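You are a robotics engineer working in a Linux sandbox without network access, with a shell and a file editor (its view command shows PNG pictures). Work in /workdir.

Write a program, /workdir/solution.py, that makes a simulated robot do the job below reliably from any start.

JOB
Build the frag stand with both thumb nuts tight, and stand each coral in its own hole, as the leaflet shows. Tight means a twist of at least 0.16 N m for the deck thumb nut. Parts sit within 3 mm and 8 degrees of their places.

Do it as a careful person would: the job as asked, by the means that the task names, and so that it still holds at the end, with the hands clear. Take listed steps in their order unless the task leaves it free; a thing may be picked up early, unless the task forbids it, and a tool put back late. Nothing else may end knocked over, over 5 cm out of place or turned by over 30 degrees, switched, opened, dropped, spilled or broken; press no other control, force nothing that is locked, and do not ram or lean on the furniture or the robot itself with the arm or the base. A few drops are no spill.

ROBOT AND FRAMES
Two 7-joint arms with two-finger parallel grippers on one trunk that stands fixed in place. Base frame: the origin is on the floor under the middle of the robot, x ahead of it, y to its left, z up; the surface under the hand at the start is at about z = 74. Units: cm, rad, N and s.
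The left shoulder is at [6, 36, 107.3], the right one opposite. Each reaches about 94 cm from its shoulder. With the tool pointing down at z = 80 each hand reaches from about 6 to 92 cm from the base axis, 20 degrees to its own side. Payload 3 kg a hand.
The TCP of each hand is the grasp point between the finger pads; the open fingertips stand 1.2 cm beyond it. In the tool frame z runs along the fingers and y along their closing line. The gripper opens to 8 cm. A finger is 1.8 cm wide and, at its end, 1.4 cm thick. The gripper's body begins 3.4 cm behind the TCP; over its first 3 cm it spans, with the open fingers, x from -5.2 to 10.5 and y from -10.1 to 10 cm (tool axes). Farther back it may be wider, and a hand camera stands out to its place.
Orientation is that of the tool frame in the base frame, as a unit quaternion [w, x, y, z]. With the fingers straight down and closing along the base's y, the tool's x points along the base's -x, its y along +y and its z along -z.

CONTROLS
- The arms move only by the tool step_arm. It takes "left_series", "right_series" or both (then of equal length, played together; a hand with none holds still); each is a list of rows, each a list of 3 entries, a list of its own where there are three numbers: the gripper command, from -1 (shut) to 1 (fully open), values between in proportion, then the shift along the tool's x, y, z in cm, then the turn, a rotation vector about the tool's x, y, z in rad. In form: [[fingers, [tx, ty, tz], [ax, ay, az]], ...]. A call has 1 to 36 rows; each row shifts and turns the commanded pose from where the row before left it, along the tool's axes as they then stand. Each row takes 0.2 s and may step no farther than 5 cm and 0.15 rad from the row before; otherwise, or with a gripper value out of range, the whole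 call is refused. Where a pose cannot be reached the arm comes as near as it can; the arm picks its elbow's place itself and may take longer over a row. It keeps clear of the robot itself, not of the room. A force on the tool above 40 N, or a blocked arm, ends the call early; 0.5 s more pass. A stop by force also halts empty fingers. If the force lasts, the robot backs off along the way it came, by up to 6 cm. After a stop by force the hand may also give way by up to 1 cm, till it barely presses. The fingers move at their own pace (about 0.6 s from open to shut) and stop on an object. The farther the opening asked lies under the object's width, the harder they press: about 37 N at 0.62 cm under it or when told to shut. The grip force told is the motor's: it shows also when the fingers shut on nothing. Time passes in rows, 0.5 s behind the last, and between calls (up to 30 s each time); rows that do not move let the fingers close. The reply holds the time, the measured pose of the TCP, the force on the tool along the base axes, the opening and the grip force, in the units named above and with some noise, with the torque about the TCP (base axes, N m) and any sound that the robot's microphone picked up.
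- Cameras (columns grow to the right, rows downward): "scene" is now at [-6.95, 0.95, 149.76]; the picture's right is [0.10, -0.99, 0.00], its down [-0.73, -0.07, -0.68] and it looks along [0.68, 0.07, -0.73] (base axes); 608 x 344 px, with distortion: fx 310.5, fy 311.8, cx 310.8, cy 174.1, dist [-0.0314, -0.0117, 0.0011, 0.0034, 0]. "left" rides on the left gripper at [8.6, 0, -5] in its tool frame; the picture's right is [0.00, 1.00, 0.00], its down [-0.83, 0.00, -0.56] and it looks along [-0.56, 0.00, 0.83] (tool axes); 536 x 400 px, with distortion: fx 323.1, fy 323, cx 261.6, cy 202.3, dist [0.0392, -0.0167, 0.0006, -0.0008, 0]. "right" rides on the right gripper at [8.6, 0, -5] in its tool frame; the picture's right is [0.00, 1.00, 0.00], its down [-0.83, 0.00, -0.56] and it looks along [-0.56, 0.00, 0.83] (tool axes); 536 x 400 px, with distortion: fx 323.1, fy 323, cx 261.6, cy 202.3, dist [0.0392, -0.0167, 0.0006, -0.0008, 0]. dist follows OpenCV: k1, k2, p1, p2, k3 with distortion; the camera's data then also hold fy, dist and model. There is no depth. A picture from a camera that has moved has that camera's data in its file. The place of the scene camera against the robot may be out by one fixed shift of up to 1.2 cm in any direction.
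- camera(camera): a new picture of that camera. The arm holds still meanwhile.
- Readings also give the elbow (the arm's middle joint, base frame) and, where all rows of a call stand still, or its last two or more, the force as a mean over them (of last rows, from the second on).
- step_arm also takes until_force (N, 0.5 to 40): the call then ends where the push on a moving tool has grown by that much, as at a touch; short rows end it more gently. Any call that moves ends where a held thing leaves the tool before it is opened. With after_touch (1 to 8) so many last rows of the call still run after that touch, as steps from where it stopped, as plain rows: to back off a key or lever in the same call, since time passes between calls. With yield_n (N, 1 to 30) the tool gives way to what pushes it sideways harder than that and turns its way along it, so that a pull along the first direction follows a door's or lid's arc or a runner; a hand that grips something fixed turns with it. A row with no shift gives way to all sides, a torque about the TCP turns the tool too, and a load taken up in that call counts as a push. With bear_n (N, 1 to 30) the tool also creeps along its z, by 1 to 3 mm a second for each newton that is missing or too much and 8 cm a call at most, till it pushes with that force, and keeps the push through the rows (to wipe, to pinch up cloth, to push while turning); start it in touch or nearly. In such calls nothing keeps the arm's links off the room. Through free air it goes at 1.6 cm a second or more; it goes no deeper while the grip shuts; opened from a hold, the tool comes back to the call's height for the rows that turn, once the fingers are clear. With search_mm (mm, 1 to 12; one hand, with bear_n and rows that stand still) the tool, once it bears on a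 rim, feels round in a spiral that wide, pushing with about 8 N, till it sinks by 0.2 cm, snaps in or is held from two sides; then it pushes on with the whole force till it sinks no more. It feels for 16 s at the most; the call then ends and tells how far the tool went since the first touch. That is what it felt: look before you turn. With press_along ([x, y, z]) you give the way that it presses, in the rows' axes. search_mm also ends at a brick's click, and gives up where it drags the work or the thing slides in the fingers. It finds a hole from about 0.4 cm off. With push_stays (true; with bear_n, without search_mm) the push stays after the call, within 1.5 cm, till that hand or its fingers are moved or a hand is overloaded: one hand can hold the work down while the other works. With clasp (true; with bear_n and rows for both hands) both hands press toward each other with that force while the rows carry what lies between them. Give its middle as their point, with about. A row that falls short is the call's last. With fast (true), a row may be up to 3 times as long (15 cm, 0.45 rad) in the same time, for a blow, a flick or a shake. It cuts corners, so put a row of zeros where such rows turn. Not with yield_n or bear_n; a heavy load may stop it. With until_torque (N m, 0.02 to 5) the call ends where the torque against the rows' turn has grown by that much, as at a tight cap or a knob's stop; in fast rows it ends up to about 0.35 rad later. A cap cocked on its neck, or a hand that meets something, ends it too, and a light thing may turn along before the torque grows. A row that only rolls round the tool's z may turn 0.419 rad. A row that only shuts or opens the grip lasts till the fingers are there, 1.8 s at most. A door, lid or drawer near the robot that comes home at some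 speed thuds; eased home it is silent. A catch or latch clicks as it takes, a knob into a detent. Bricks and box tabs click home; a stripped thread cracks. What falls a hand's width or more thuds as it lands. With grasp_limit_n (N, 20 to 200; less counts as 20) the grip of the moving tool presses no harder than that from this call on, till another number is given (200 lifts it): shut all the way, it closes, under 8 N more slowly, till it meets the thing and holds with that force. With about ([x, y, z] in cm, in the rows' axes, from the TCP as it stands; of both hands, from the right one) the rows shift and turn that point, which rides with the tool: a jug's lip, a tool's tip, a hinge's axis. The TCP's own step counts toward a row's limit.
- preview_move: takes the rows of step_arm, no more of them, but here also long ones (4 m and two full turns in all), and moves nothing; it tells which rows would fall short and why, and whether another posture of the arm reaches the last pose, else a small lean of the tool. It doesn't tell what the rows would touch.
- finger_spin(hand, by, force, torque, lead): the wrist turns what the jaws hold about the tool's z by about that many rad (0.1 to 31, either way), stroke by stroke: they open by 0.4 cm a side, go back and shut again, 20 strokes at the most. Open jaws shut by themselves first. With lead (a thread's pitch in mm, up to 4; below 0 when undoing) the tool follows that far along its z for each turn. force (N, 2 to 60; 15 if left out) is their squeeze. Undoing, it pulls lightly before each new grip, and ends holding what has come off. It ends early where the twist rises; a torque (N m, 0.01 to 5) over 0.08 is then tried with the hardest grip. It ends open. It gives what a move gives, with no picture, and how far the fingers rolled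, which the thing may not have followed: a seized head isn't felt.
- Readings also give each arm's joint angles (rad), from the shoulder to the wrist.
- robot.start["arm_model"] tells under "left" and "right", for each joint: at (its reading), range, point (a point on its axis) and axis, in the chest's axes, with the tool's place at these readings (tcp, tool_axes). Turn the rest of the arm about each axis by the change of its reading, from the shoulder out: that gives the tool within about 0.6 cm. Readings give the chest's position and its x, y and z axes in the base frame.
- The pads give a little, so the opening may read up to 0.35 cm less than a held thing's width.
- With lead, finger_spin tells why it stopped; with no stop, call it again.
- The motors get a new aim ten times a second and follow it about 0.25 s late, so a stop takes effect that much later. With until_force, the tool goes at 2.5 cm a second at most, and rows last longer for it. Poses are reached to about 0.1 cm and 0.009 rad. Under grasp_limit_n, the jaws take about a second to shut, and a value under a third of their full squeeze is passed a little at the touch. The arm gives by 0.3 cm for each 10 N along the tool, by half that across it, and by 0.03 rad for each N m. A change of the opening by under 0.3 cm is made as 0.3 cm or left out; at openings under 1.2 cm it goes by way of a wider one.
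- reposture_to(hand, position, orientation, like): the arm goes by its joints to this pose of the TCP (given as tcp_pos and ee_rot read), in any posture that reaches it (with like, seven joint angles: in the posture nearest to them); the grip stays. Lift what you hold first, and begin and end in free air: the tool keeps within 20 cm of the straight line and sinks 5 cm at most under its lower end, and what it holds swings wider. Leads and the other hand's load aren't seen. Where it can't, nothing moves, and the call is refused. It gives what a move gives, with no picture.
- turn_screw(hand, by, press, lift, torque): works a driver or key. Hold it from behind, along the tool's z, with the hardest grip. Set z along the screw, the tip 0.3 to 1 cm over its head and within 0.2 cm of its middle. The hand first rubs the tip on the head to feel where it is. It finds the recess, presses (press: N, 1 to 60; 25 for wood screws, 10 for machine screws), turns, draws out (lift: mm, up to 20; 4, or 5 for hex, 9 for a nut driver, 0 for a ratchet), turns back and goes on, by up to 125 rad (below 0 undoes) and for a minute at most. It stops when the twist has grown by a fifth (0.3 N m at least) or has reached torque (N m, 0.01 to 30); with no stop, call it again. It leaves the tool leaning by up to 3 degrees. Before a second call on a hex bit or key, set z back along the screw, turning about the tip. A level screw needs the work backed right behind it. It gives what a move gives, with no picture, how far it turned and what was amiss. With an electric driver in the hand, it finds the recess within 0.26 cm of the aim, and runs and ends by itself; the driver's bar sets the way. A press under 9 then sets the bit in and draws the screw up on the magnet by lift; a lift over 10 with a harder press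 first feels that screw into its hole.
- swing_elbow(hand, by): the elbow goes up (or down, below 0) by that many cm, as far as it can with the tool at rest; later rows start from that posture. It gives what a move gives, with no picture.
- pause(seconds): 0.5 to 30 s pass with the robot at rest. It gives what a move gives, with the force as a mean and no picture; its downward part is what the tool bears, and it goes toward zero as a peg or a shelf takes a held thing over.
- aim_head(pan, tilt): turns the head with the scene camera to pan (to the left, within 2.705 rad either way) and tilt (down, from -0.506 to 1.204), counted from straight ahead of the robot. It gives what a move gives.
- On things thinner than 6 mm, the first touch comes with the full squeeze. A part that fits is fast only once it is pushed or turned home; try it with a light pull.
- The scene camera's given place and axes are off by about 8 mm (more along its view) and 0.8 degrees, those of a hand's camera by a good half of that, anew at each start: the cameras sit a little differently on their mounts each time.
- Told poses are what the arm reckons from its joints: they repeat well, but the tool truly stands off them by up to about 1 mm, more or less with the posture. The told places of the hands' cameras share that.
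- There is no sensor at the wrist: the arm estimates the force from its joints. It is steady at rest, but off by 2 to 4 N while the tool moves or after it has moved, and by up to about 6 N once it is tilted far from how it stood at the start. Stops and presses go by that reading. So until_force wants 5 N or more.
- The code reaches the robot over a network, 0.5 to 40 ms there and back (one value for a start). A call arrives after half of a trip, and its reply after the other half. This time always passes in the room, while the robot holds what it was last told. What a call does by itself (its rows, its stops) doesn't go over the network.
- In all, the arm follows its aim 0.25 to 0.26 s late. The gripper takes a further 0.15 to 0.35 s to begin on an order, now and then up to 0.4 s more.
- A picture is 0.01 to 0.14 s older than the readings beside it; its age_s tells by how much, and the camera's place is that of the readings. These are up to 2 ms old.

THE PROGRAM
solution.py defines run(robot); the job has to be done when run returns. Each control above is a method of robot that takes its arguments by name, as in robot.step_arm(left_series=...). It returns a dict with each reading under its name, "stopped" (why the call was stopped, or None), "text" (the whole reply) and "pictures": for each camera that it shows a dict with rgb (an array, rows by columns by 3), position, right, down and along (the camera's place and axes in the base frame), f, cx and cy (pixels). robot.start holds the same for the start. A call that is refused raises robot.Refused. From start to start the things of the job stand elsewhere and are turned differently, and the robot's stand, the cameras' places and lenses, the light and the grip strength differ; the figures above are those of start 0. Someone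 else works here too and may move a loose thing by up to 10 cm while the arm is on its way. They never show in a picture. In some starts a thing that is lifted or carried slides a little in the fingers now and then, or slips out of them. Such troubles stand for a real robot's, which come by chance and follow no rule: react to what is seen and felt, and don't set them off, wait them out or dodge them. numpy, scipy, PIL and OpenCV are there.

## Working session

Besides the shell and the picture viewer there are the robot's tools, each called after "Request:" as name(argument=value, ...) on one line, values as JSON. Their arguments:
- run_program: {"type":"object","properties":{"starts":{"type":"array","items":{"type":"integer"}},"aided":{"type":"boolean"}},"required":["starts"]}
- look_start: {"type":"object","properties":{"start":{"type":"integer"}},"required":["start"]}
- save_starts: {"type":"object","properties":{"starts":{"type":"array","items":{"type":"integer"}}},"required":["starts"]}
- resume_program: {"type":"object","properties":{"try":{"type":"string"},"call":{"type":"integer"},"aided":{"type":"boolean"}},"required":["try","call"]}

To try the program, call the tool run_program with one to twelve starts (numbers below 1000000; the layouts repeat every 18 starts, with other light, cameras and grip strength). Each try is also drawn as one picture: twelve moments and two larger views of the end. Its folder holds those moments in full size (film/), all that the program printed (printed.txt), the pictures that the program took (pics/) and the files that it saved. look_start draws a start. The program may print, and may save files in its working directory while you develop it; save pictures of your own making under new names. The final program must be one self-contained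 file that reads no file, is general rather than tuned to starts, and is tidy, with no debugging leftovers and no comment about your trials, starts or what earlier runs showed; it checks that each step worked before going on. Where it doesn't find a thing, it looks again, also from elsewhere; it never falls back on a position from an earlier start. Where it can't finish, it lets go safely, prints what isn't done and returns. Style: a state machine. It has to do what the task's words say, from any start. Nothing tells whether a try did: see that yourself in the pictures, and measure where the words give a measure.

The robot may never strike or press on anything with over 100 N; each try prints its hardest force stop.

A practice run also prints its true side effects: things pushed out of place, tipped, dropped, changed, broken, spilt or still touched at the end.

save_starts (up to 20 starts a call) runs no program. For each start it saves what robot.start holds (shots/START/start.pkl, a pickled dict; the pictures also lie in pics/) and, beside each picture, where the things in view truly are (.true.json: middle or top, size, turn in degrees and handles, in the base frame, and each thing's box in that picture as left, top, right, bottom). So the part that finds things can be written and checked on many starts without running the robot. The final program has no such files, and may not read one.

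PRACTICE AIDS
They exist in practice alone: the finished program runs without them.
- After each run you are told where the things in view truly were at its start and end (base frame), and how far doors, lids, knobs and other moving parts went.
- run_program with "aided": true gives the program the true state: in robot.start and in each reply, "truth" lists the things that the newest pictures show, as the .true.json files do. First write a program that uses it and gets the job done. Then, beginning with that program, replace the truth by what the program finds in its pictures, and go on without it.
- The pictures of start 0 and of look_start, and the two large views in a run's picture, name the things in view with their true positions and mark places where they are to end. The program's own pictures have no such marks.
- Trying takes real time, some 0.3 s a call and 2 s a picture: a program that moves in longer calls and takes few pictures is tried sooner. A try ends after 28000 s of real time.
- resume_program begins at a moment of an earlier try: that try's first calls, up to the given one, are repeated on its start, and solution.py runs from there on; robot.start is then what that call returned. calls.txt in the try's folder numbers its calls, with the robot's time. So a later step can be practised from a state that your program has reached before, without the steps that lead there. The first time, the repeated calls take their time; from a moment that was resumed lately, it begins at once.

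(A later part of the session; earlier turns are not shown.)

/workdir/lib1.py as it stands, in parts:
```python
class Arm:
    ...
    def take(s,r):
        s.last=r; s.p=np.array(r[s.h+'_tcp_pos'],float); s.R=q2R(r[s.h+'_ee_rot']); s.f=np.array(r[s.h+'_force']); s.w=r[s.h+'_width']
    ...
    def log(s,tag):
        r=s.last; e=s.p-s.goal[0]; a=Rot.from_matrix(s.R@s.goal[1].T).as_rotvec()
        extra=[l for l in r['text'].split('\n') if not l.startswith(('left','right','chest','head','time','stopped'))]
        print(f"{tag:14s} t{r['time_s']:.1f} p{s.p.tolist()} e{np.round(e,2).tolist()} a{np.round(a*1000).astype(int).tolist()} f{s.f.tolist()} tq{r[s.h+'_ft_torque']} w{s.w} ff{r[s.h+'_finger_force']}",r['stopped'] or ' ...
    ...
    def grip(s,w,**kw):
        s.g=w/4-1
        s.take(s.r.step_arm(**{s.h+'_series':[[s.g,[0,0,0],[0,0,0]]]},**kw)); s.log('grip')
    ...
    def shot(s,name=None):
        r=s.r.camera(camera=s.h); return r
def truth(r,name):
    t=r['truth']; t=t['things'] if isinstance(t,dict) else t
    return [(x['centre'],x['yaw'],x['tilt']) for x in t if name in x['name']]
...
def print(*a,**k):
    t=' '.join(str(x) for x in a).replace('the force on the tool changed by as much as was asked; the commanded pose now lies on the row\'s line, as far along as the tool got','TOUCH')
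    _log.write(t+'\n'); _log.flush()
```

```bash
cd /workdir && ls && cat lib0.py lib1.py exp8.py && ls runs
```

```text
exp1.py
exp2.py
exp3.py
exp4.py
exp5.py
exp6.py
exp7.py
exp8.py
lib0.py
lib1.py
pics
runs
shots
solution.py
start0
tmp
import math, time, pickle
import numpy as np, cv2
from scipy.spatial.transform import Rotation as Rot

def q2R(q):
    return Rot.from_quat([q[1],q[2],q[3],q[0]]).as_matrix()
def R2q(R):
    x,y,z,w=Rot.from_matrix(R).as_quat(); return [float(w),float(x),float(y),float(z)]
def rz(a): return Rot.from_rotvec([0,0,a]).as_matrix()
def ry(a): return Rot.from_rotvec([0,a,0]).as_matrix()
def rx(a): return Rot.from_rotvec([a,0,0]).as_matrix()
DOWN=np.diag([-1.,1,-1])
def down(yaw=0,pitch=0):
    return rz(yaw)@ry(-pitch)@DOWN
class B:
    def __init__(s,robot):
        s.r=robot; s.last=robot.start; s.g={'left':1,'right':1}; s.n=0
    def pose(s,h):
        return np.array(s.last[h+'_tcp_pos'],float),q2R(s.last[h+'_ee_rot'])
    def rows(s,h,p,R,g=None,step=4.0,turn=0.14):
        p0,R0=s.pose(h)
        if R is None: R=R0
        if g is None: g=s.g[h]
        s.g[h]=g
        rv=Rot.from_matrix(R0.T@R).as_rotvec()
        n=max(1,math.ceil(np.linalg.norm(p-p0)/step),math.ceil(np.linalg.norm(rv)/turn))
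        out=[];Rc=R0
        for i in range(n):
            out.append([g,[float(v) for v in Rc.T@(p-p0)/n],[float(v) for v in rv/n]])
            Rc=Rc@Rot.from_rotvec(rv/n).as_matrix()
        return out
    def go(s,h,p,R=None,g=None,step=4.0,turn=0.14,**kw):
        p=np.array(p,float)
        rows=s.rows(h,p,R,g,step,turn)
        for i in range(0,len(rows),36):
            s.last=s.r.step_arm(**{h+'_series':rows[i:i+36]},**kw)
        print('go',h,np.round(p,2),'->',s.last[h+'_tcp_pos'],s.last[h+'_ee_rot'],s.last[h+'_force'],s.last[h+'_width'],s.last['stopped'],list(s.last.get('pictures',{}).keys()),s.last['time_s'])
        return s.last
    def shot(s,c,name=None):
        t=time.time()
        r=s.r.camera(camera=c); r['readings']={k:v for k,v in s.last.items() if k not in ('pictures','truth')}; s.cam=r
        pic=r['pictures'][c]
        s.n+=1
        pickle.dump(r,open(name or f'shot{s.n:03d}.pkl','wb'))
        return pic
CAMP=np.array([8.6,0,-5.]); CAMA=np.array([-0.562,0,0.827])
def viewpose(target,dist,yaw,pitch):
    R=down(yaw,pitch)
    return np.array(target,float)-R@(CAMA*dist)-R@CAMP,R
def view(b,h,target,dist,yaw,pitch):
    p,R=viewpose(target,dist,yaw,pitch)
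    b.go(h,p,R); return b.shot(h)
class Arm:
    def __init__(s,robot,h):
        s.r=robot; s.h=h; s.g=1; s.take(robot.start); s.goal=(s.p.copy(),s.R.copy())
    def take(s,r):
        s.last=r; s.p=np.array(r[s.h+'_tcp_pos'],float); s.R=q2R(r[s.h+'_ee_rot']); s.f=np.array(r[s.h+'_force']); s.w=r[s.h+'_width']
    def sync(s): s.goal=(s.p.copy(),s.R.copy())
    def log(s,tag):
        r=s.last; e=s.p-s.goal[0]; a=Rot.from_matrix(s.R@s.goal[1].T).as_rotvec()
        extra=[l for l in r['text'].split('\n') if not l.startswith(('left','right','chest','head','time','stopped'))]
        print(f"{tag:14s} t{r['time_s']:.1f} p{s.p.tolist()} e{np.round(e,2).tolist()} a{np.round(a*1000).astype(int).tolist()} f{s.f.tolist()} tq{r[s.h+'_ft_torque']} w{s.w} ff{r[s.h+'_finger_force']}",r['stopped'] or '',extra or '')
    def rows(s,p,R,step,turn):
        p0,R0=s.goal
        rv=Rot.from_matrix(R0.T@R).as_rotvec()
        n=max(1,math.ceil(np.linalg.norm(p-p0)/step),math.ceil(np.linalg.norm(rv)/turn))
        out=[];Rc=R0
        for i in range(n):
            out.append([s.g,[float(v) for v in Rc.T@(p-p0)/n],[float(v) for v in rv/n]])
            Rc=Rc@Rot.from_rotvec(rv/n).as_matrix()
        s.goal=(p.copy(),R.copy())
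        return out
    def go(s,p,R=None,w=None,step=4.,turn=.14,tag='go',hold=0,**kw):
        if w is not None: s.g=w/4-1
        rows=s.rows(np.array(p,float),s.goal[1] if R is None else R,step,turn)+[[s.g,[0,0,0],[0,0,0]]]*hold
        for i in range(0,len(rows),36):
            s.take(s.r.step_arm(**{s.h+'_series':rows[i:i+36]},**kw))
        if tag: s.log(tag)
        if s.last['stopped'] or np.linalg.norm(s.p-s.goal[0])>.5: s.sync()
        return s.last
    def grip(s,w,**kw):
        s.g=w/4-1
        s.take(s.r.step_arm(**{s.h+'_series':[[s.g,[0,0,0],[0,0,0]]]},**kw)); s.log('grip')
    def trim(s,p,R=None,tol=.04,n=4):
        p=np.array(p,float)
        for i in range(n):
            e=p-s.p
            if np.linalg.norm(e[:2])<tol and (R is None or Rot.from_matrix(R@s.R.T).magnitude()<.003): break
            s.go(s.goal[0]+e*.7,None if R is None else Rot.from_rotvec(Rot.from_matrix(R@s.R.T).as_rotvec()*.7).as_matrix()@s.goal[1],tag=None)
        s.log(f'trim{i}')
    def shot(s,name=None):
        r=s.r.camera(camera=s.h); return r
def truth(r,name):
    t=r['truth']; t=t['things'] if isinstance(t,dict) else t
    return [(x['centre'],x['yaw'],x['tilt']) for x in t if name in x['name']]
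BA=math.radians(-66.263); BO=np.array([68.629,6.727,0]); BU=np.array([math.cos(BA),math.sin(BA),0]); BV=np.array([-BU[1],BU[0],0])
def bp(u,v,z): return BO+BU*u+BV*v+[0,0,z]
import builtins
_log=open('log.txt','w')
def print(*a,**k):
    t=' '.join(str(x) for x in a).replace('the force on the tool changed by as much as was asked; the commanded pose now lies on the row\'s line, as far along as the tool got','TOUCH')
    _log.write(t+'\n'); _log.flush()
def run(robot):
    a=Arm(robot,'left'); b=Arm(robot,'right'); a.g=-1
    def st():
        r=a.shot(); print('   ',truth(r,'base'),truth(r,'nut'))
    def roll(ang,lead=.1,rate=.41,**kw):
        n=math.ceil(abs(ang)/rate); rows=[[a.g,[0,0,lead*ang/2/math.pi/n],[0,0,ang/n]]]*n
        a.take(robot.step_arm(left_series=rows,**kw)); a.sync(); a.log('roll'); print('   q7',a.last['left_joint angles'][6])
    a.log('start')
    a.go(a.p+[0,0,-1.2],step=.2,until_force=5,tag='touch'); st()
    a.go(a.goal[0],hold=3,bear_n=3,tag='bear'); a.sync(); st()
    roll(-2.1,0,bear_n=3); st()
    for i in range(5):
        roll(5.2,until_torque=.2); st()
        a.grip(3.2); roll(-5.2,0); a.grip(0)
    for i in range(3):
        roll(5.2,rate=.2,until_torque=.15); st()
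        if a.last['stopped']: break
        a.grip(3.2); roll(-5.2,0); a.grip(0)
    a.grip(3.2); roll(-1,0); a.take(robot.pause(seconds=.6)); a.log('zero'); a.grip(0)
    for i in range(9):
        roll(.04,0); st()
    a.grip(3.2); st()
    b.go(bp(9,-1,86),down(),w=0); b.go(bp(9,-1,78.6),step=1.5); b.go(b.goal[0],hold=4,bear_n=20,push_stays=True,tag='hold')
    for t in (.3,.45,.7,1.0):
        a.take(robot.finger_spin(hand='left',by=1.5,lead=1.0,torque=t)); a.log('spin %g'%t); st()
002_start1
004_start0
005_start0
006_start0
007_start0
008_start0
009_start0
010_start0
011_start37
011_start38
011_start39
011_start43
011_start44
011_start45
011_start46
011_start48
011_start49
011_start50
011_start51
011_start53
```

Request:
resume_program(try="009_start0", call=52, aided=true)

```text
start 0: the program ran to its end; ended at 190 s after 73 calls; force stops 2, the hardest at 42 N; side effects: none; picture: runs/012_start0/film.png
truly, at the start (base frame, cm): frag stand base middle [68.7, 6.7, 78.3], turned -66.0 degrees; upper deck middle [51.5, 2.1, 76.2], turned -87.0 degrees; deck spacer middle [55.2, 42.7, 76.0], turned -155.0 degrees; deck spacer middle [46.5, -1.0, 76.0], turned 99.0 degrees; purple branch coral middle [83.6, -20.1, 77.3], turned -142.0 degrees; green branch coral middle [64.2, -14.4, 77.3], turned 150.0 degrees; pink branch coral middle [78.8, 31.0, 77.3], turned -120.0 degrees; blue branch coral middle [58.5, -37.1, 77.3], turned -151.0 degrees; yellow branch coral middle [51.4, -16.9, 77.3], turned -61.0 degrees; red dome coral middle [52.1, 22.2, 76.2], turned -117.0 degrees; green polyp coral middle [72.8, -13.3, 76.1], turned -105.0 degrees; teal dome coral middle [48.2, 28.0, 76.2], turned 102.0 degrees; orange polyp coral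 middle [53.8, 28.0, 76.1], turned -169.0 degrees; yellow dome coral middle [50.9, -22.4, 76.2], turned 19.0 degrees; purple polyp coral middle [81.1, 39.4, 76.1], turned -93.0 degrees; deck thumb nut middle [78.4, 44.8, 74.8], turned 36.0 degrees
truly, at the end (base frame, cm): frag stand base middle [69.0, 6.8, 78.3], turned -65.0 degrees; upper deck middle [72.1, 8.3, 81.4], turned -65.0 degrees; deck spacer middle [66.3, 20.4, 79.0], turned -154.0 degrees; purple branch coral middle [83.6, -20.1, 77.3], turned -142.0 degrees; green branch coral middle [64.2, -14.4, 77.3], turned 150.0 degrees; pink branch coral middle [78.8, 31.0, 77.3], turned -120.0 degrees; blue branch coral middle [58.5, -37.1, 77.3], turned -151.0 degrees; yellow branch coral middle [51.4, -16.9, 77.3], turned -61.0 degrees; red dome coral middle [52.1, 22.2, 76.2], turned -117.0 degrees; green polyp coral middle [72.8, -13.3, 76.1], turned -105.0 degrees; teal dome coral middle [48.2, 28.0, 76.2], turned 102.0 degrees; orange polyp coral middle [53.8, 28.0, 76.1], turned -169.0 degrees; yellow dome coral middle [50.9, -22.4, 76.2], turned 19.0 degrees; purple polyp coral middle [81.1, 39.4, 76.1], turned -93.0 degrees; deck thumb nut middle [66.4, 20.5, 82.6], turned -68.0 degrees; deck thumb nut middle [52.2, -32.6, 74.8], turned -42.0 degrees
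```

```bash
cd /workdir && cat runs/012_start0/log.txt | cut -c1-330
```

```text
start          t81.9 p[66.37, 20.44, 84.36] e[0.0, 0.0, 0.0] a[0, 0, 0] f[-1.6, -0.1, 0.9] tq[0.02, -0.08, 0.03] w2.35 ff37.1  
touch          t83.4 p[66.35, 20.46, 83.83] e[-0.02, 0.02, 0.67] a[0, 2, 0] f[-0.8, 0.6, 0.7] tq[-0.02, 0.01, 0.06] w2.32 ff36.9 stopped in row 5 (left hand): TOUCH 
    [([68.7, 6.8, 78.3], -66.0, 0)] [([66.3, 20.5, 83.2], -38.0, 0)]
bear           t84.7 p[66.35, 20.46, 83.83] e[0.0, 0.0, 0.0] a[0, -2, 0] f[-1.4, 0.8, 3.2] tq[-0.01, 0.01, 0.06] w2.32 ff37.2  
    [([68.7, 6.8, 78.3], -66.0, 0)] [([66.3, 20.5, 83.2], -38.0, 0)]
roll           t86.7 p[66.27, 20.43, 83.65] e[0.0, 0.0, 0.0] a[0, 0, 0] f[-4.2, 0.3, 0.5] tq[-0.11, -0.02, -0.32] w2.41 ff37.1  
   q7 2.089
    [([69.0, 6.7, 78.4], -65.0, 0)] [([66.3, 20.3, 83.3], -36.0, 0)]
roll           t89.9 p[66.34, 20.45, 83.55] e[0.0, 0.0, 0.0] a[0, 0, 0] f[-1.9, -0.6, 0.1] tq[0.06, -0.19, 0.04] w2.41 ff37.0  
   q7 -2.562
    [([69.0, 6.8, 78.3], -66.0, 0)] [([66.5, 20.5, 83.2], 27.0, 0)]
grip           t91.3 p[66.34, 20.45, 83.55] e[0.0, 0.0, 0.0] a[0, 0, 2] f[-2.0, -0.9, 1.0] tq[0.06, -0.2, 0.07] w3.19 ff0.0  
roll           t94.6 p[66.37, 20.43, 83.48] e[0.0, 0.0, 0.0] a[0, 0, 0] f[-0.5, -0.1, 1.6] tq[-0.05, 0.03, 0.06] w3.19 ff0.1  
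   q7 2.039
grip           t95.7 p[66.36, 20.44, 83.48] e[-0.01, 0.01, 0.0] a[0, 0, -2] f[-0.6, 1.7, -1.2] tq[-0.27, 0.04, 0.07] w2.41 ff37.0  
roll           t99.7 p[66.37, 20.43, 83.37] e[0.0, 0.0, 0.0] a[0, 0, 0] f[-1.1, 1.0, 1.3] tq[-0.07, 0.07, -0.01] w2.41 ff37.3  
   q7 -2.599
    [([69.0, 6.8, 78.3], -66.0, 0)] [([66.4, 20.5, 83.1], 89.0, 0)]
grip           t100.8 p[66.38, 20.43, 83.38] e[0.01, 0.0, 0.01] a[0, 0, 2] f[-0.2, 0.6, 1.4] tq[-0.07, 0.04, 0.02] w3.19 ff0.1  
roll           t104.0 p[66.4, 20.52, 83.4] e[0.0, 0.0, 0.0] a[0, 0, 0] f[-1.3, 1.2, -0.8] tq[-0.21, -0.14, 0.07] w3.19 ff0.1  
   q7 2.026
grip           t105.1 p[66.41, 20.39, 83.37] e[0.01, -0.13, -0.03] a[-2, 1, -4] f[-1.9, 0.5, -0.4] tq[-0.14, -0.16, 0.09] w2.35 ff36.8  
roll           t108.2 p[66.4, 20.41, 83.26] e[0.0, 0.0, 0.0] a[0, 0, 0] f[-2.0, -0.8, 0.8] tq[-0.06, -0.04, -0.05] w2.32 ff37.2  
   q7 -2.615
    [([69.0, 6.8, 78.3], -65.0, 0)] [([66.4, 20.4, 83.0], 149.0, 0)]
grip           t109.3 p[66.41, 20.46, 83.29] e[0.01, 0.05, 0.03] a[4, 2, 4] f[-1.1, 0.9, 1.7] tq[-0.25, -0.14, -0.03] w3.22 ff0.1  
roll           t112.5 p[66.34, 20.39, 83.23] e[0.0, 0.0, 0.0] a[0, 0, 0] f[-0.1, 2.0, 1.4] tq[-0.2, 0.02, -0.03] w3.22 ff0.2  
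   q7 2.007
grip           t113.6 p[66.37, 20.46, 83.21] e[0.03, 0.07, -0.02] a[0, 0, -9] f[-1.0, 1.2, -0.4] tq[-0.14, -0.03, -0.01] w2.41 ff36.8  
roll           t118.3 p[66.36, 20.45, 83.14] e[0.0, 0.0, 0.0] a[0, 0, 0] f[-1.6, 0.1, 0.3] tq[-0.12, -0.14, 0.05] w2.38 ff37.1  
   q7 -2.634
    [([69.0, 6.8, 78.3], -66.0, 0)] [([66.4, 20.5, 82.9], -149.0, 0)]
grip           t119.8 p[66.36, 20.45, 83.14] e[0.0, 0.0, 0.0] a[0, 0, 2] f[-1.3, 0.7, 0.2] tq[-0.14, -0.14, 0.07] w3.16 ff0.0  
roll           t122.9 p[66.35, 20.45, 83.08] e[0.0, 0.0, 0.0] a[0, 0, 0] f[-0.7, 0.1, -0.9] tq[0.0, -0.01, 0.05] w3.16 ff0.1  
   q7 1.998
grip           t124.0 p[66.36, 20.46, 83.09] e[0.01, 0.01, 0.01] a[0, 0, -2] f[-1.2, -0.6, 0.2] tq[0.11, -0.12, 0.05] w2.49 ff37.1  
roll           t127.5 p[66.37, 20.4, 82.99] e[0.0, 0.0, 0.0] a[0, 0, 0] f[-2.7, 1.0, 2.7] tq[-0.19, -0.06, 0.03] w2.49 ff37.0  
   q7 -2.62
    [([69.0, 6.8, 78.3], -66.0, 0)] [([66.4, 20.4, 82.8], -88.0, 0)]
grip           t129.0 p[66.37, 20.4, 82.99] e[0.0, 0.0, 0.0] a[0, 0, 0] f[-1.8, 0.8, 0.8] tq[-0.18, -0.14, -0.04] w3.19 ff0.1  
roll           t132.1 p[66.41, 20.54, 83.02] e[0.0, 0.0, 0.0] a[0, 0, 0] f[-1.3, 0.2, 1.2] tq[-0.13, -0.22, 0.04] w3.19 ff0.1  
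   q7 2.014
grip           t133.3 p[66.42, 20.41, 83.01] e[0.01, -0.13, -0.01] a[2, -4, -12] f[-1.9, 0.0, 0.8] tq[-0.08, -0.23, 0.06] w2.46 ff36.8  
roll           t140.6 p[66.38, 20.42, 82.98] e[0.0, 0.0, 0.0] a[0, 0, 0] f[0.3, 0.4, 1.6] tq[-0.09, 0.07, -0.09] w2.35 ff37.1  
   q7 -2.62
    [([69.0, 6.8, 78.3], -66.0, 0)] [([66.4, 20.5, 82.7], -28.0, 0)]
grip           t142.0 p[66.38, 20.42, 82.99] e[0.0, 0.0, 0.01] a[0, 0, 0] f[-0.3, 0.9, 2.0] tq[-0.14, 0.03, -0.06] w3.25 ff0.1  
roll           t145.2 p[66.41, 20.5, 83.01] e[0.0, 0.0, 0.0] a[0, 0, 0] f[-1.2, 0.3, 1.2] tq[-0.02, -0.02, 0.0] w3.25 ff0.0  
   q7 2.011
grip           t146.3 p[66.38, 20.47, 83.02] e[-0.03, -0.03, 0.01] a[2, -1, -10] f[-1.2, 0.3, 0.9] tq[-0.15, 0.11, 0.05] w2.32 ff37.3  
roll           t150.1 p[66.4, 20.45, 82.99] e[0.0, 0.0, 0.0] a[0, 0, 0] f[-0.9, 0.3, 0.6] tq[0.11, -0.17, 0.03] w2.32 ff36.7 stopped in row 15 (left hand): the torque grew by the amount asked; the commanded pose is now the measured one 
   q7 -0.314
    [([69.0, 6.8, 78.3], -66.0, 0)] [([66.4, 20.5, 82.7], -175.0, 0)]
grip           t151.6 p[66.4, 20.45, 82.99] e[0.0, 0.0, 0.0] a[0, 0, 0] f[-1.1, -0.6, 0.6] tq[0.03, -0.14, 0.02] w3.22 ff0.1  
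roll           t152.7 p[66.37, 20.46, 83.01] e[0.0, 0.0, 0.0] a[0, 0, 0] f[-0.3, -0.3, 1.1] tq[0.12, 0.01, -0.01] w3.22 ff0.1  
   q7 0.581
zero           t153.8 p[66.36, 20.45, 83.01] e[-0.01, -0.01, 0.0] a[-2, 0, -9] f[-2.0, 1.0, 0.5] tq[-0.02, -0.18, -0.01] w3.22 ff0.2  
grip           t154.9 p[66.37, 20.46, 83.01] e[0.0, 0.0, 0.0] a[-2, 0, -9] f[-2.7, 1.5, 0.9] tq[-0.09, -0.2, 0.0] w2.41 ff37.0  
roll           t155.7 p[66.36, 20.46, 83.01] e[0.0, 0.0, 0.0] a[0, 0, 0] f[1.0, 0.6, 0.7] tq[0.07, 0.07, -0.02] w2.41 ff37.3  
   q7 0.543
    [([69.0, 6.8, 78.3], -66.0, 0)] [([66.4, 20.5, 82.7], -177.0, 0)]
roll           t156.4 p[66.36, 20.46, 83.01] e[0.0, 0.0, 0.0] a[0, 0, 0] f[-0.8, 0.5, 0.5] tq[-0.09, -0.07, -0.07] w2.41 ff37.1  
   q7 0.508
    [([69.0, 6.8, 78.3], -66.0, 0)] [([66.4, 20.5, 82.7], -179.0, 0)]
roll           t157.2 p[66.36, 20.46, 83.01] e[0.0, 0.0, 0.0] a[0, 0, 0] f[0.5, 1.3, 0.8] tq[-0.09, -0.07, -0.02] w2.41 ff37.0  
   q7 0.473
    [([69.0, 6.8, 78.3], -66.0, 0)] [([66.4, 20.5, 82.7], 178.0, 0)]
roll           t157.9 p[66.36, 20.46, 83.01] e[0.0, 0.0, 0.0] a[0, 0, 0] f[-1.8, 2.1, 1.6] tq[-0.26, -0.12, -0.09] w2.41 ff37.1  
   q7 0.436
    [([69.0, 6.8, 78.3], -66.0, 0)] [([66.4, 20.5, 82.7], 176.0, 0)]
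roll           t158.7 p[66.36, 20.46, 83.01] e[0.0, 0.0, 0.0] a[0, 0, 0] f[-0.2, 0.5, 2.1] tq[0.01, 0.02, -0.03] w2.41 ff36.8  
   q7 0.405
    [([69.0, 6.8, 78.3], -66.0, 0)] [([66.4, 20.5, 82.7], 174.0, 0)]
roll           t159.4 p[66.36, 20.46, 83.01] e[0.0, 0.0, 0.0] a[0, 0, 0] f[-1.8, 1.7, 0.1] tq[-0.11, -0.14, -0.03] w2.41 ff36.9  
   q7 0.368
    [([69.0, 6.8, 78.3], -66.0, 0)] [([66.4, 20.5, 82.7], 172.0, 0)]
roll           t160.2 p[66.36, 20.45, 83.01] e[0.0, 0.0, 0.0] a[0, 0, 0] f[-1.0, -1.1, 0.3] tq[0.06, -0.13, -0.02] w2.41 ff36.8  
   q7 0.337
    [([69.0, 6.8, 78.3], -66.0, 0)] [([66.4, 20.5, 82.7], 169.0, 0)]
roll           t160.9 p[66.36, 20.45, 83.01] e[0.0, 0.0, 0.0] a[0, 0, 0] f[-2.3, 0.8, 1.7] tq[-0.09, -0.2, -0.06] w2.41 ff37.0  
   q7 0.3
    [([69.0, 6.8, 78.3], -66.0, 0)] [([66.4, 20.5, 82.7], 167.0, 0)]
roll           t161.7 p[66.36, 20.45, 83.01] e[0.0, 0.0, 0.0] a[0, 0, 0] f[-0.3, 0.6, 1.2] tq[-0.01, -0.05, -0.01] w2.41 ff36.9  
   q7 0.267
    [([69.0, 6.8, 78.3], -66.0, 0)] [([66.4, 20.5, 82.7], 165.0, 0)]
grip           t162.9 p[66.36, 20.45, 83.01] e[0.0, 0.0, 0.0] a[0, 0, -8] f[0.9, 0.7, -0.3] tq[-0.02, 0.07, -0.05] w3.19 ff0.1  
    [([69.0, 6.8, 78.3], -66.0, 0)] [([66.4, 20.5, 82.7], 164.0, 0)]
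go             t165.0 p[71.37, -1.93, 86.05] e[0.03, -0.02, 0.05] a[-2, 4, -4] f[1.2, -1.9, -0.3] tq[0.15, 0.04, -0.12] w0.0 ff28.6  
go             t166.5 p[71.4, -1.95, 78.61] e[0.06, -0.04, 0.01] a[0, 0, -2] f[0.2, -1.7, -0.5] tq[0.27, -0.04, 0.01] w0.0 ff27.9  
hold           t168.1 p[71.52, -1.81, 78.21] e[0.18, 0.1, -0.39] a[20, -22, 0] f[-5.8, -4.8, 20.0] tq[0.66, -0.35, 0.05] w0.0 ff28.9  
spin 0.3       t169.1 p[66.32, 20.47, 83.05] e[-0.04, 0.02, 0.04] a[2, 0, -8] f[-2.0, 0.1, 0.2] tq[-0.01, -0.13, 0.0] w2.44 ff17.2 the force on the tool passed its limit at 42 N (the readings are from after the stop); the commanded pose is now the measured one ['stops so far: 1, the hardest at 42 N', 'fingers rolled: 0.0', 'stro
    [([69.0, 6.8, 78.3], -65.0, 0)] [([66.4, 20.5, 82.7], 164.0, 0)]
spin 0.45      t176.0 p[66.35, 20.5, 83.04] e[-0.01, 0.05, 0.03] a[1, -2, -1510] f[0.0, 0.9, -1.0] tq[-0.19, 0.09, 0.01] w3.83 ff0.0  ['stops so far: 1, the hardest at 42 N', 'fingers rolled: 1.501', 'strokes: 2']
    [([69.0, 6.8, 78.3], -65.0, 0)] [([66.4, 20.5, 82.7], 78.0, 0)]
spin 0.7       t183.7 p[66.38, 20.46, 82.99] e[0.02, 0.01, -0.02] a[7, -5, -3003] f[-0.4, 0.0, 0.8] tq[-0.03, -0.05, -0.03] w3.83 ff0.1  ['stops so far: 1, the hardest at 42 N', 'fingers rolled: 1.501', 'strokes: 2']
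    [([69.0, 6.8, 78.3], -65.0, 0)] [([66.4, 20.5, 82.6], -8.0, 0)]
spin 1         t189.8 p[66.36, 20.44, 82.99] e[0.0, -0.01, -0.02] a[-2, 6, 2228] f[-1.0, 0.4, 1.6] tq[-0.07, -0.01, -0.02] w3.83 ff0.0 the force on the tool passed its limit at 40 N (the readings are from after the stop); the commanded pose is now the measured one ['stops so far: 2, the hardest at 42 N', 'fingers rolled: 1.047',
    [([69.0, 6.8, 78.3], -65.0, 0)] [([66.4, 20.5, 82.6], -68.0, 0)]
```

```bash
cd /workdir && tail -12 runs/012_start0/log.txt | cut -c1-900; tail -8 runs/012_start0/calls.txt | cut -c1-400; cat runs/012_start0/printed.txt | tail
```

```text
    [([69.0, 6.8, 78.3], -66.0, 0)] [([66.4, 20.5, 82.7], 164.0, 0)]
go             t165.0 p[71.37, -1.93, 86.05] e[0.03, -0.02, 0.05] a[-2, 4, -4] f[1.2, -1.9, -0.3] tq[0.15, 0.04, -0.12] w0.0 ff28.6  
go             t166.5 p[71.4, -1.95, 78.61] e[0.06, -0.04, 0.01] a[0, 0, -2] f[0.2, -1.7, -0.5] tq[0.27, -0.04, 0.01] w0.0 ff27.9  
hold           t168.1 p[71.52, -1.81, 78.21] e[0.18, 0.1, -0.39] a[20, -22, 0] f[-5.8, -4.8, 20.0] tq[0.66, -0.35, 0.05] w0.0 ff28.9  
spin 0.3       t169.1 p[66.32, 20.47, 83.05] e[-0.04, 0.02, 0.04] a[2, 0, -8] f[-2.0, 0.1, 0.2] tq[-0.01, -0.13, 0.0] w2.44 ff17.2 the force on the tool passed its limit at 42 N (the readings are from after the stop); the commanded pose is now the measured one ['stops so far: 1, the hardest at 42 N', 'fingers rolled: 0.0', 'strokes: 0']
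    [([69.0, 6.8, 78.3], -65.0, 0)] [([66.4, 20.5, 82.7], 164.0, 0)]
spin 0.45      t176.0 p[66.35, 20.5, 83.04] e[-0.01, 0.05, 0.03] a[1, -2, -1510] f[0.0, 0.9, -1.0] tq[-0.19, 0.09, 0.01] w3.83 ff0.0  ['stops so far: 1, the hardest at 42 N', 'fingers rolled: 1.501', 'strokes: 2']
    [([69.0, 6.8, 78.3], -65.0, 0)] [([66.4, 20.5, 82.7], 78.0, 0)]
spin 0.7       t183.7 p[66.38, 20.46, 82.99] e[0.02, 0.01, -0.02] a[7, -5, -3003] f[-0.4, 0.0, 0.8] tq[-0.03, -0.05, -0.03] w3.83 ff0.1  ['stops so far: 1, the hardest at 42 N', 'fingers rolled: 1.501', 'strokes: 2']
    [([69.0, 6.8, 78.3], -65.0, 0)] [([66.4, 20.5, 82.6], -8.0, 0)]
spin 1         t189.8 p[66.36, 20.44, 82.99] e[0.0, -0.01, -0.02] a[-2, 6, 2228] f[-1.0, 0.4, 1.6] tq[-0.07, -0.01, -0.02] w3.83 ff0.0 the force on the tool passed its limit at 40 N (the readings are from after the stop); the commanded pose is now the measured one ['stops so far: 2, the hardest at 42 N', 'fingers rolled: 1.047', 'strokes: 1']
    [([69.0, 6.8, 78.3], -65.0, 0)] [([66.4, 20.5, 82.6], -68.0, 0)]
118 169.1 s finger_spin
119 169.2 s camera
120 176.0 s finger_spin
121 176.0 s camera
122 183.7 s finger_spin
123 183.8 s camera
124 189.8 s finger_spin
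125 189.8 s camera
```

View /workdir/runs/012_start0/film.png

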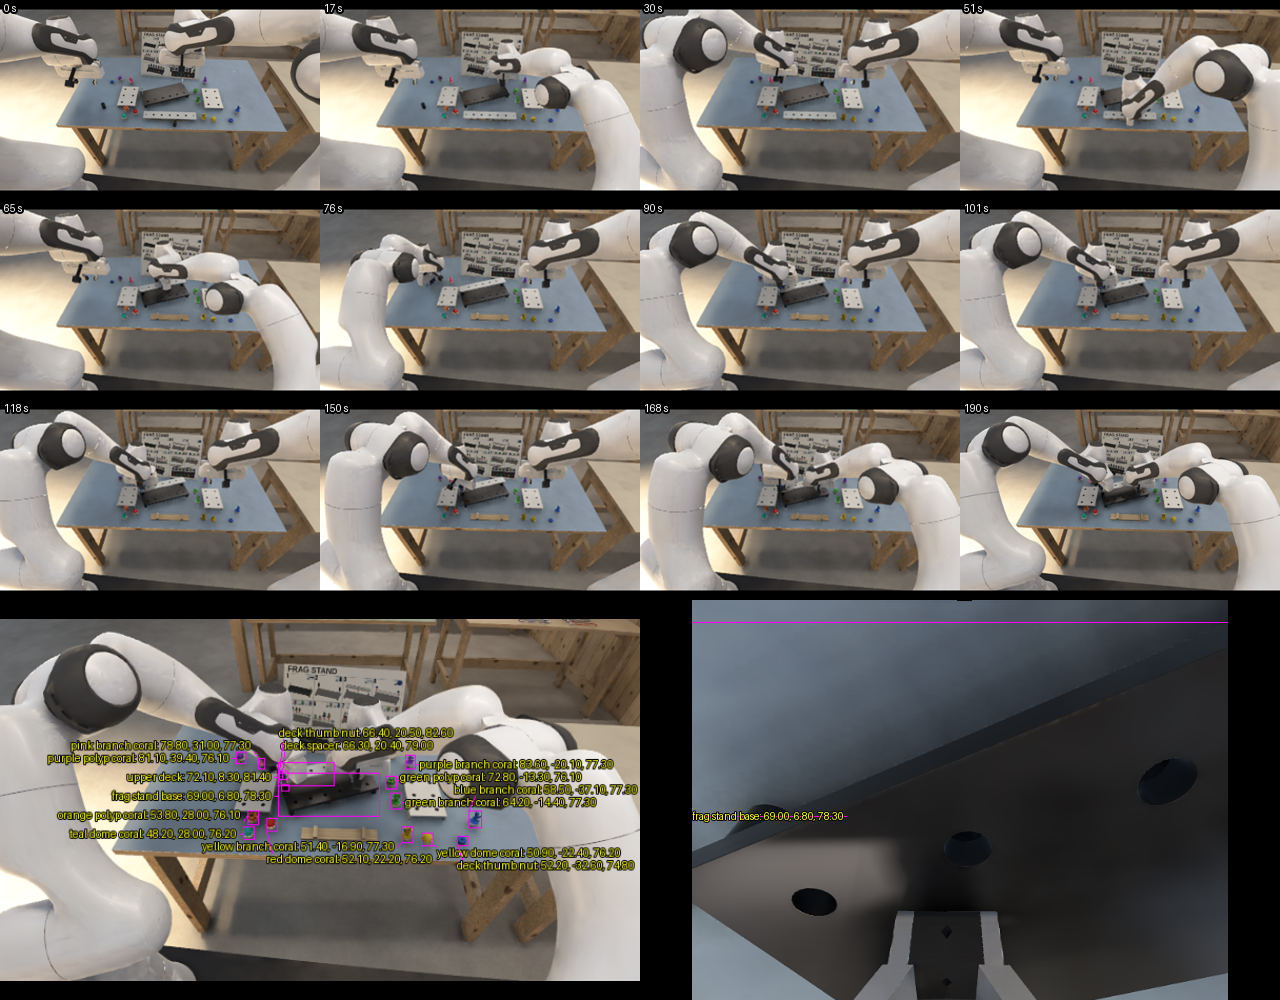

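```bash
cd /workdir && sed -n 105,118p runs/012_start0/calls.txt; grep -n "nut\|spin" runs/010_start0/log.txt | tail -12 | cut -c1-420
cat > exp9.py <<'EOF'
def run(robot):
    a=Arm(robot,'left'); a.g=-0.2
    def st():
        r=a.shot(); print('   ',truth(r,'base'),truth(r,'nut'))
    def roll(ang,lead=.1,rate=.41,tag='roll',**kw):
        n=math.ceil(abs(ang)/rate); rows=[[a.g,[0,0,lead*ang/2/math.pi/n],[0,0,ang/n]]]*n
        a.take(robot.step_arm(left_series=rows,**kw))
        if tag: a.log(tag)
    def mean(n=4):
        T=[];F=[]
        for i in range(n):
            a.take(robot.pause(seconds=.5)); T.append(a.last['left_ft_torque']); F.append(a.last['left_force'])
        print('   q7',a.last['left_joint angles'][6],'Tz',[t[2] for t in T],'F',np.mean(F,0).round(1), a.last['text'].count('sound') and a.last['text'])
    roll(-1.8,0); mean(); a.grip(0); mean()
    roll(3.0); st(); mean()
    for i in range(22):
        roll(.06,0,tag=None); mean(3); st()
    a.grip(3.2); mean(); st(); a.grip(0)
    for i in range(10):
        roll(-.03,0,tag=None); mean(3); st()
EOF
cat lib0.py lib1.py exp9.py > solution.py
```

```text
105 159.4 s step_arm
106 159.5 s camera
107 160.2 s step_arm
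108 160.2 s camera
109 160.9 s step_arm
110 161.0 s camera
111 161.7 s step_arm
112 161.7 s camera
113 162.9 s step_arm
114 162.9 s camera
115 165.0 s step_arm
116 166.5 s step_arm
117 168.1 s step_arm
118 169.1 s finger_spin
```

Request:
resume_program(try="012_start0", call=113, aided=true)

```text
start 0: the program ran to its end; ended at 310 s after 183 calls; force stops 0; side effects: fg deck is still touched; fg nut is still touched; picture: runs/013_start0/film.png
truly, at the start (base frame, cm): frag stand base middle [68.7, 6.7, 78.3], turned -66.0 degrees; upper deck middle [51.5, 2.1, 76.2], turned -87.0 degrees; deck spacer middle [55.2, 42.7, 76.0], turned -155.0 degrees; deck spacer middle [46.5, -1.0, 76.0], turned 99.0 degrees; purple branch coral middle [83.6, -20.1, 77.3], turned -142.0 degrees; green branch coral middle [64.2, -14.4, 77.3], turned 150.0 degrees; pink branch coral middle [78.8, 31.0, 77.3], turned -120.0 degrees; blue branch coral middle [58.5, -37.1, 77.3], turned -151.0 degrees; yellow branch coral middle [51.4, -16.9, 77.3], turned -61.0 degrees; red dome coral middle [52.1, 22.2, 76.2], turned -117.0 degrees; green polyp coral middle [72.8, -13.3, 76.1], turned -105.0 degrees; teal dome coral middle [48.2, 28.0, 76.2], turned 102.0 degrees; orange polyp coral middle [53.8, 28.0, 76.1], turned -169.0 degrees; yellow dome coral middle [50.9, -22.4, 76.2], turned 19.0 degrees; purple polyp coral middle [81.1, 39.4, 76.1], turned -93.0 degrees; deck thumb nut middle [78.4, 44.8, 74.8], turned 36.0 degrees
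truly, at the end (base frame, cm): frag stand base middle [67.5, 6.6, 78.4], turned -72.0 degrees; upper deck middle [70.7, 7.7, 81.4], turned -71.0 degrees; deck spacer middle [66.3, 20.4, 79.0], turned -160.0 degrees; deck spacer middle [74.9, -5.3, 79.0], turned 90.0 degrees; purple branch coral middle [83.6, -20.1, 77.3], turned -142.0 degrees; green branch coral middle [64.2, -14.4, 77.3], turned 150.0 degrees; blue branch coral middle [58.5, -37.1, 77.3], turned -151.0 degrees; yellow branch coral middle [51.4, -16.9, 77.3], turned -61.0 degrees; red dome coral middle [52.1, 22.2, 76.2], turned -117.0 degrees; green polyp coral middle [72.8, -13.3, 76.1], turned -105.0 degrees; teal dome coral middle [48.2, 28.0, 76.2], turned 102.0 degrees; orange polyp coral middle [53.8, 28.0, 76.1], turned -169.0 degrees; yellow dome coral middle [50.9, -22.4, 76.2], turned 19.0 degrees; purple polyp coral middle [81.1, 39.4, 76.1], turned -93.0 degrees; deck thumb nut middle [66.4, 20.4, 82.6], turned -59.0 degrees; deck thumb nut middle [52.2, -32.6, 74.8], turned -42.0 degrees
```

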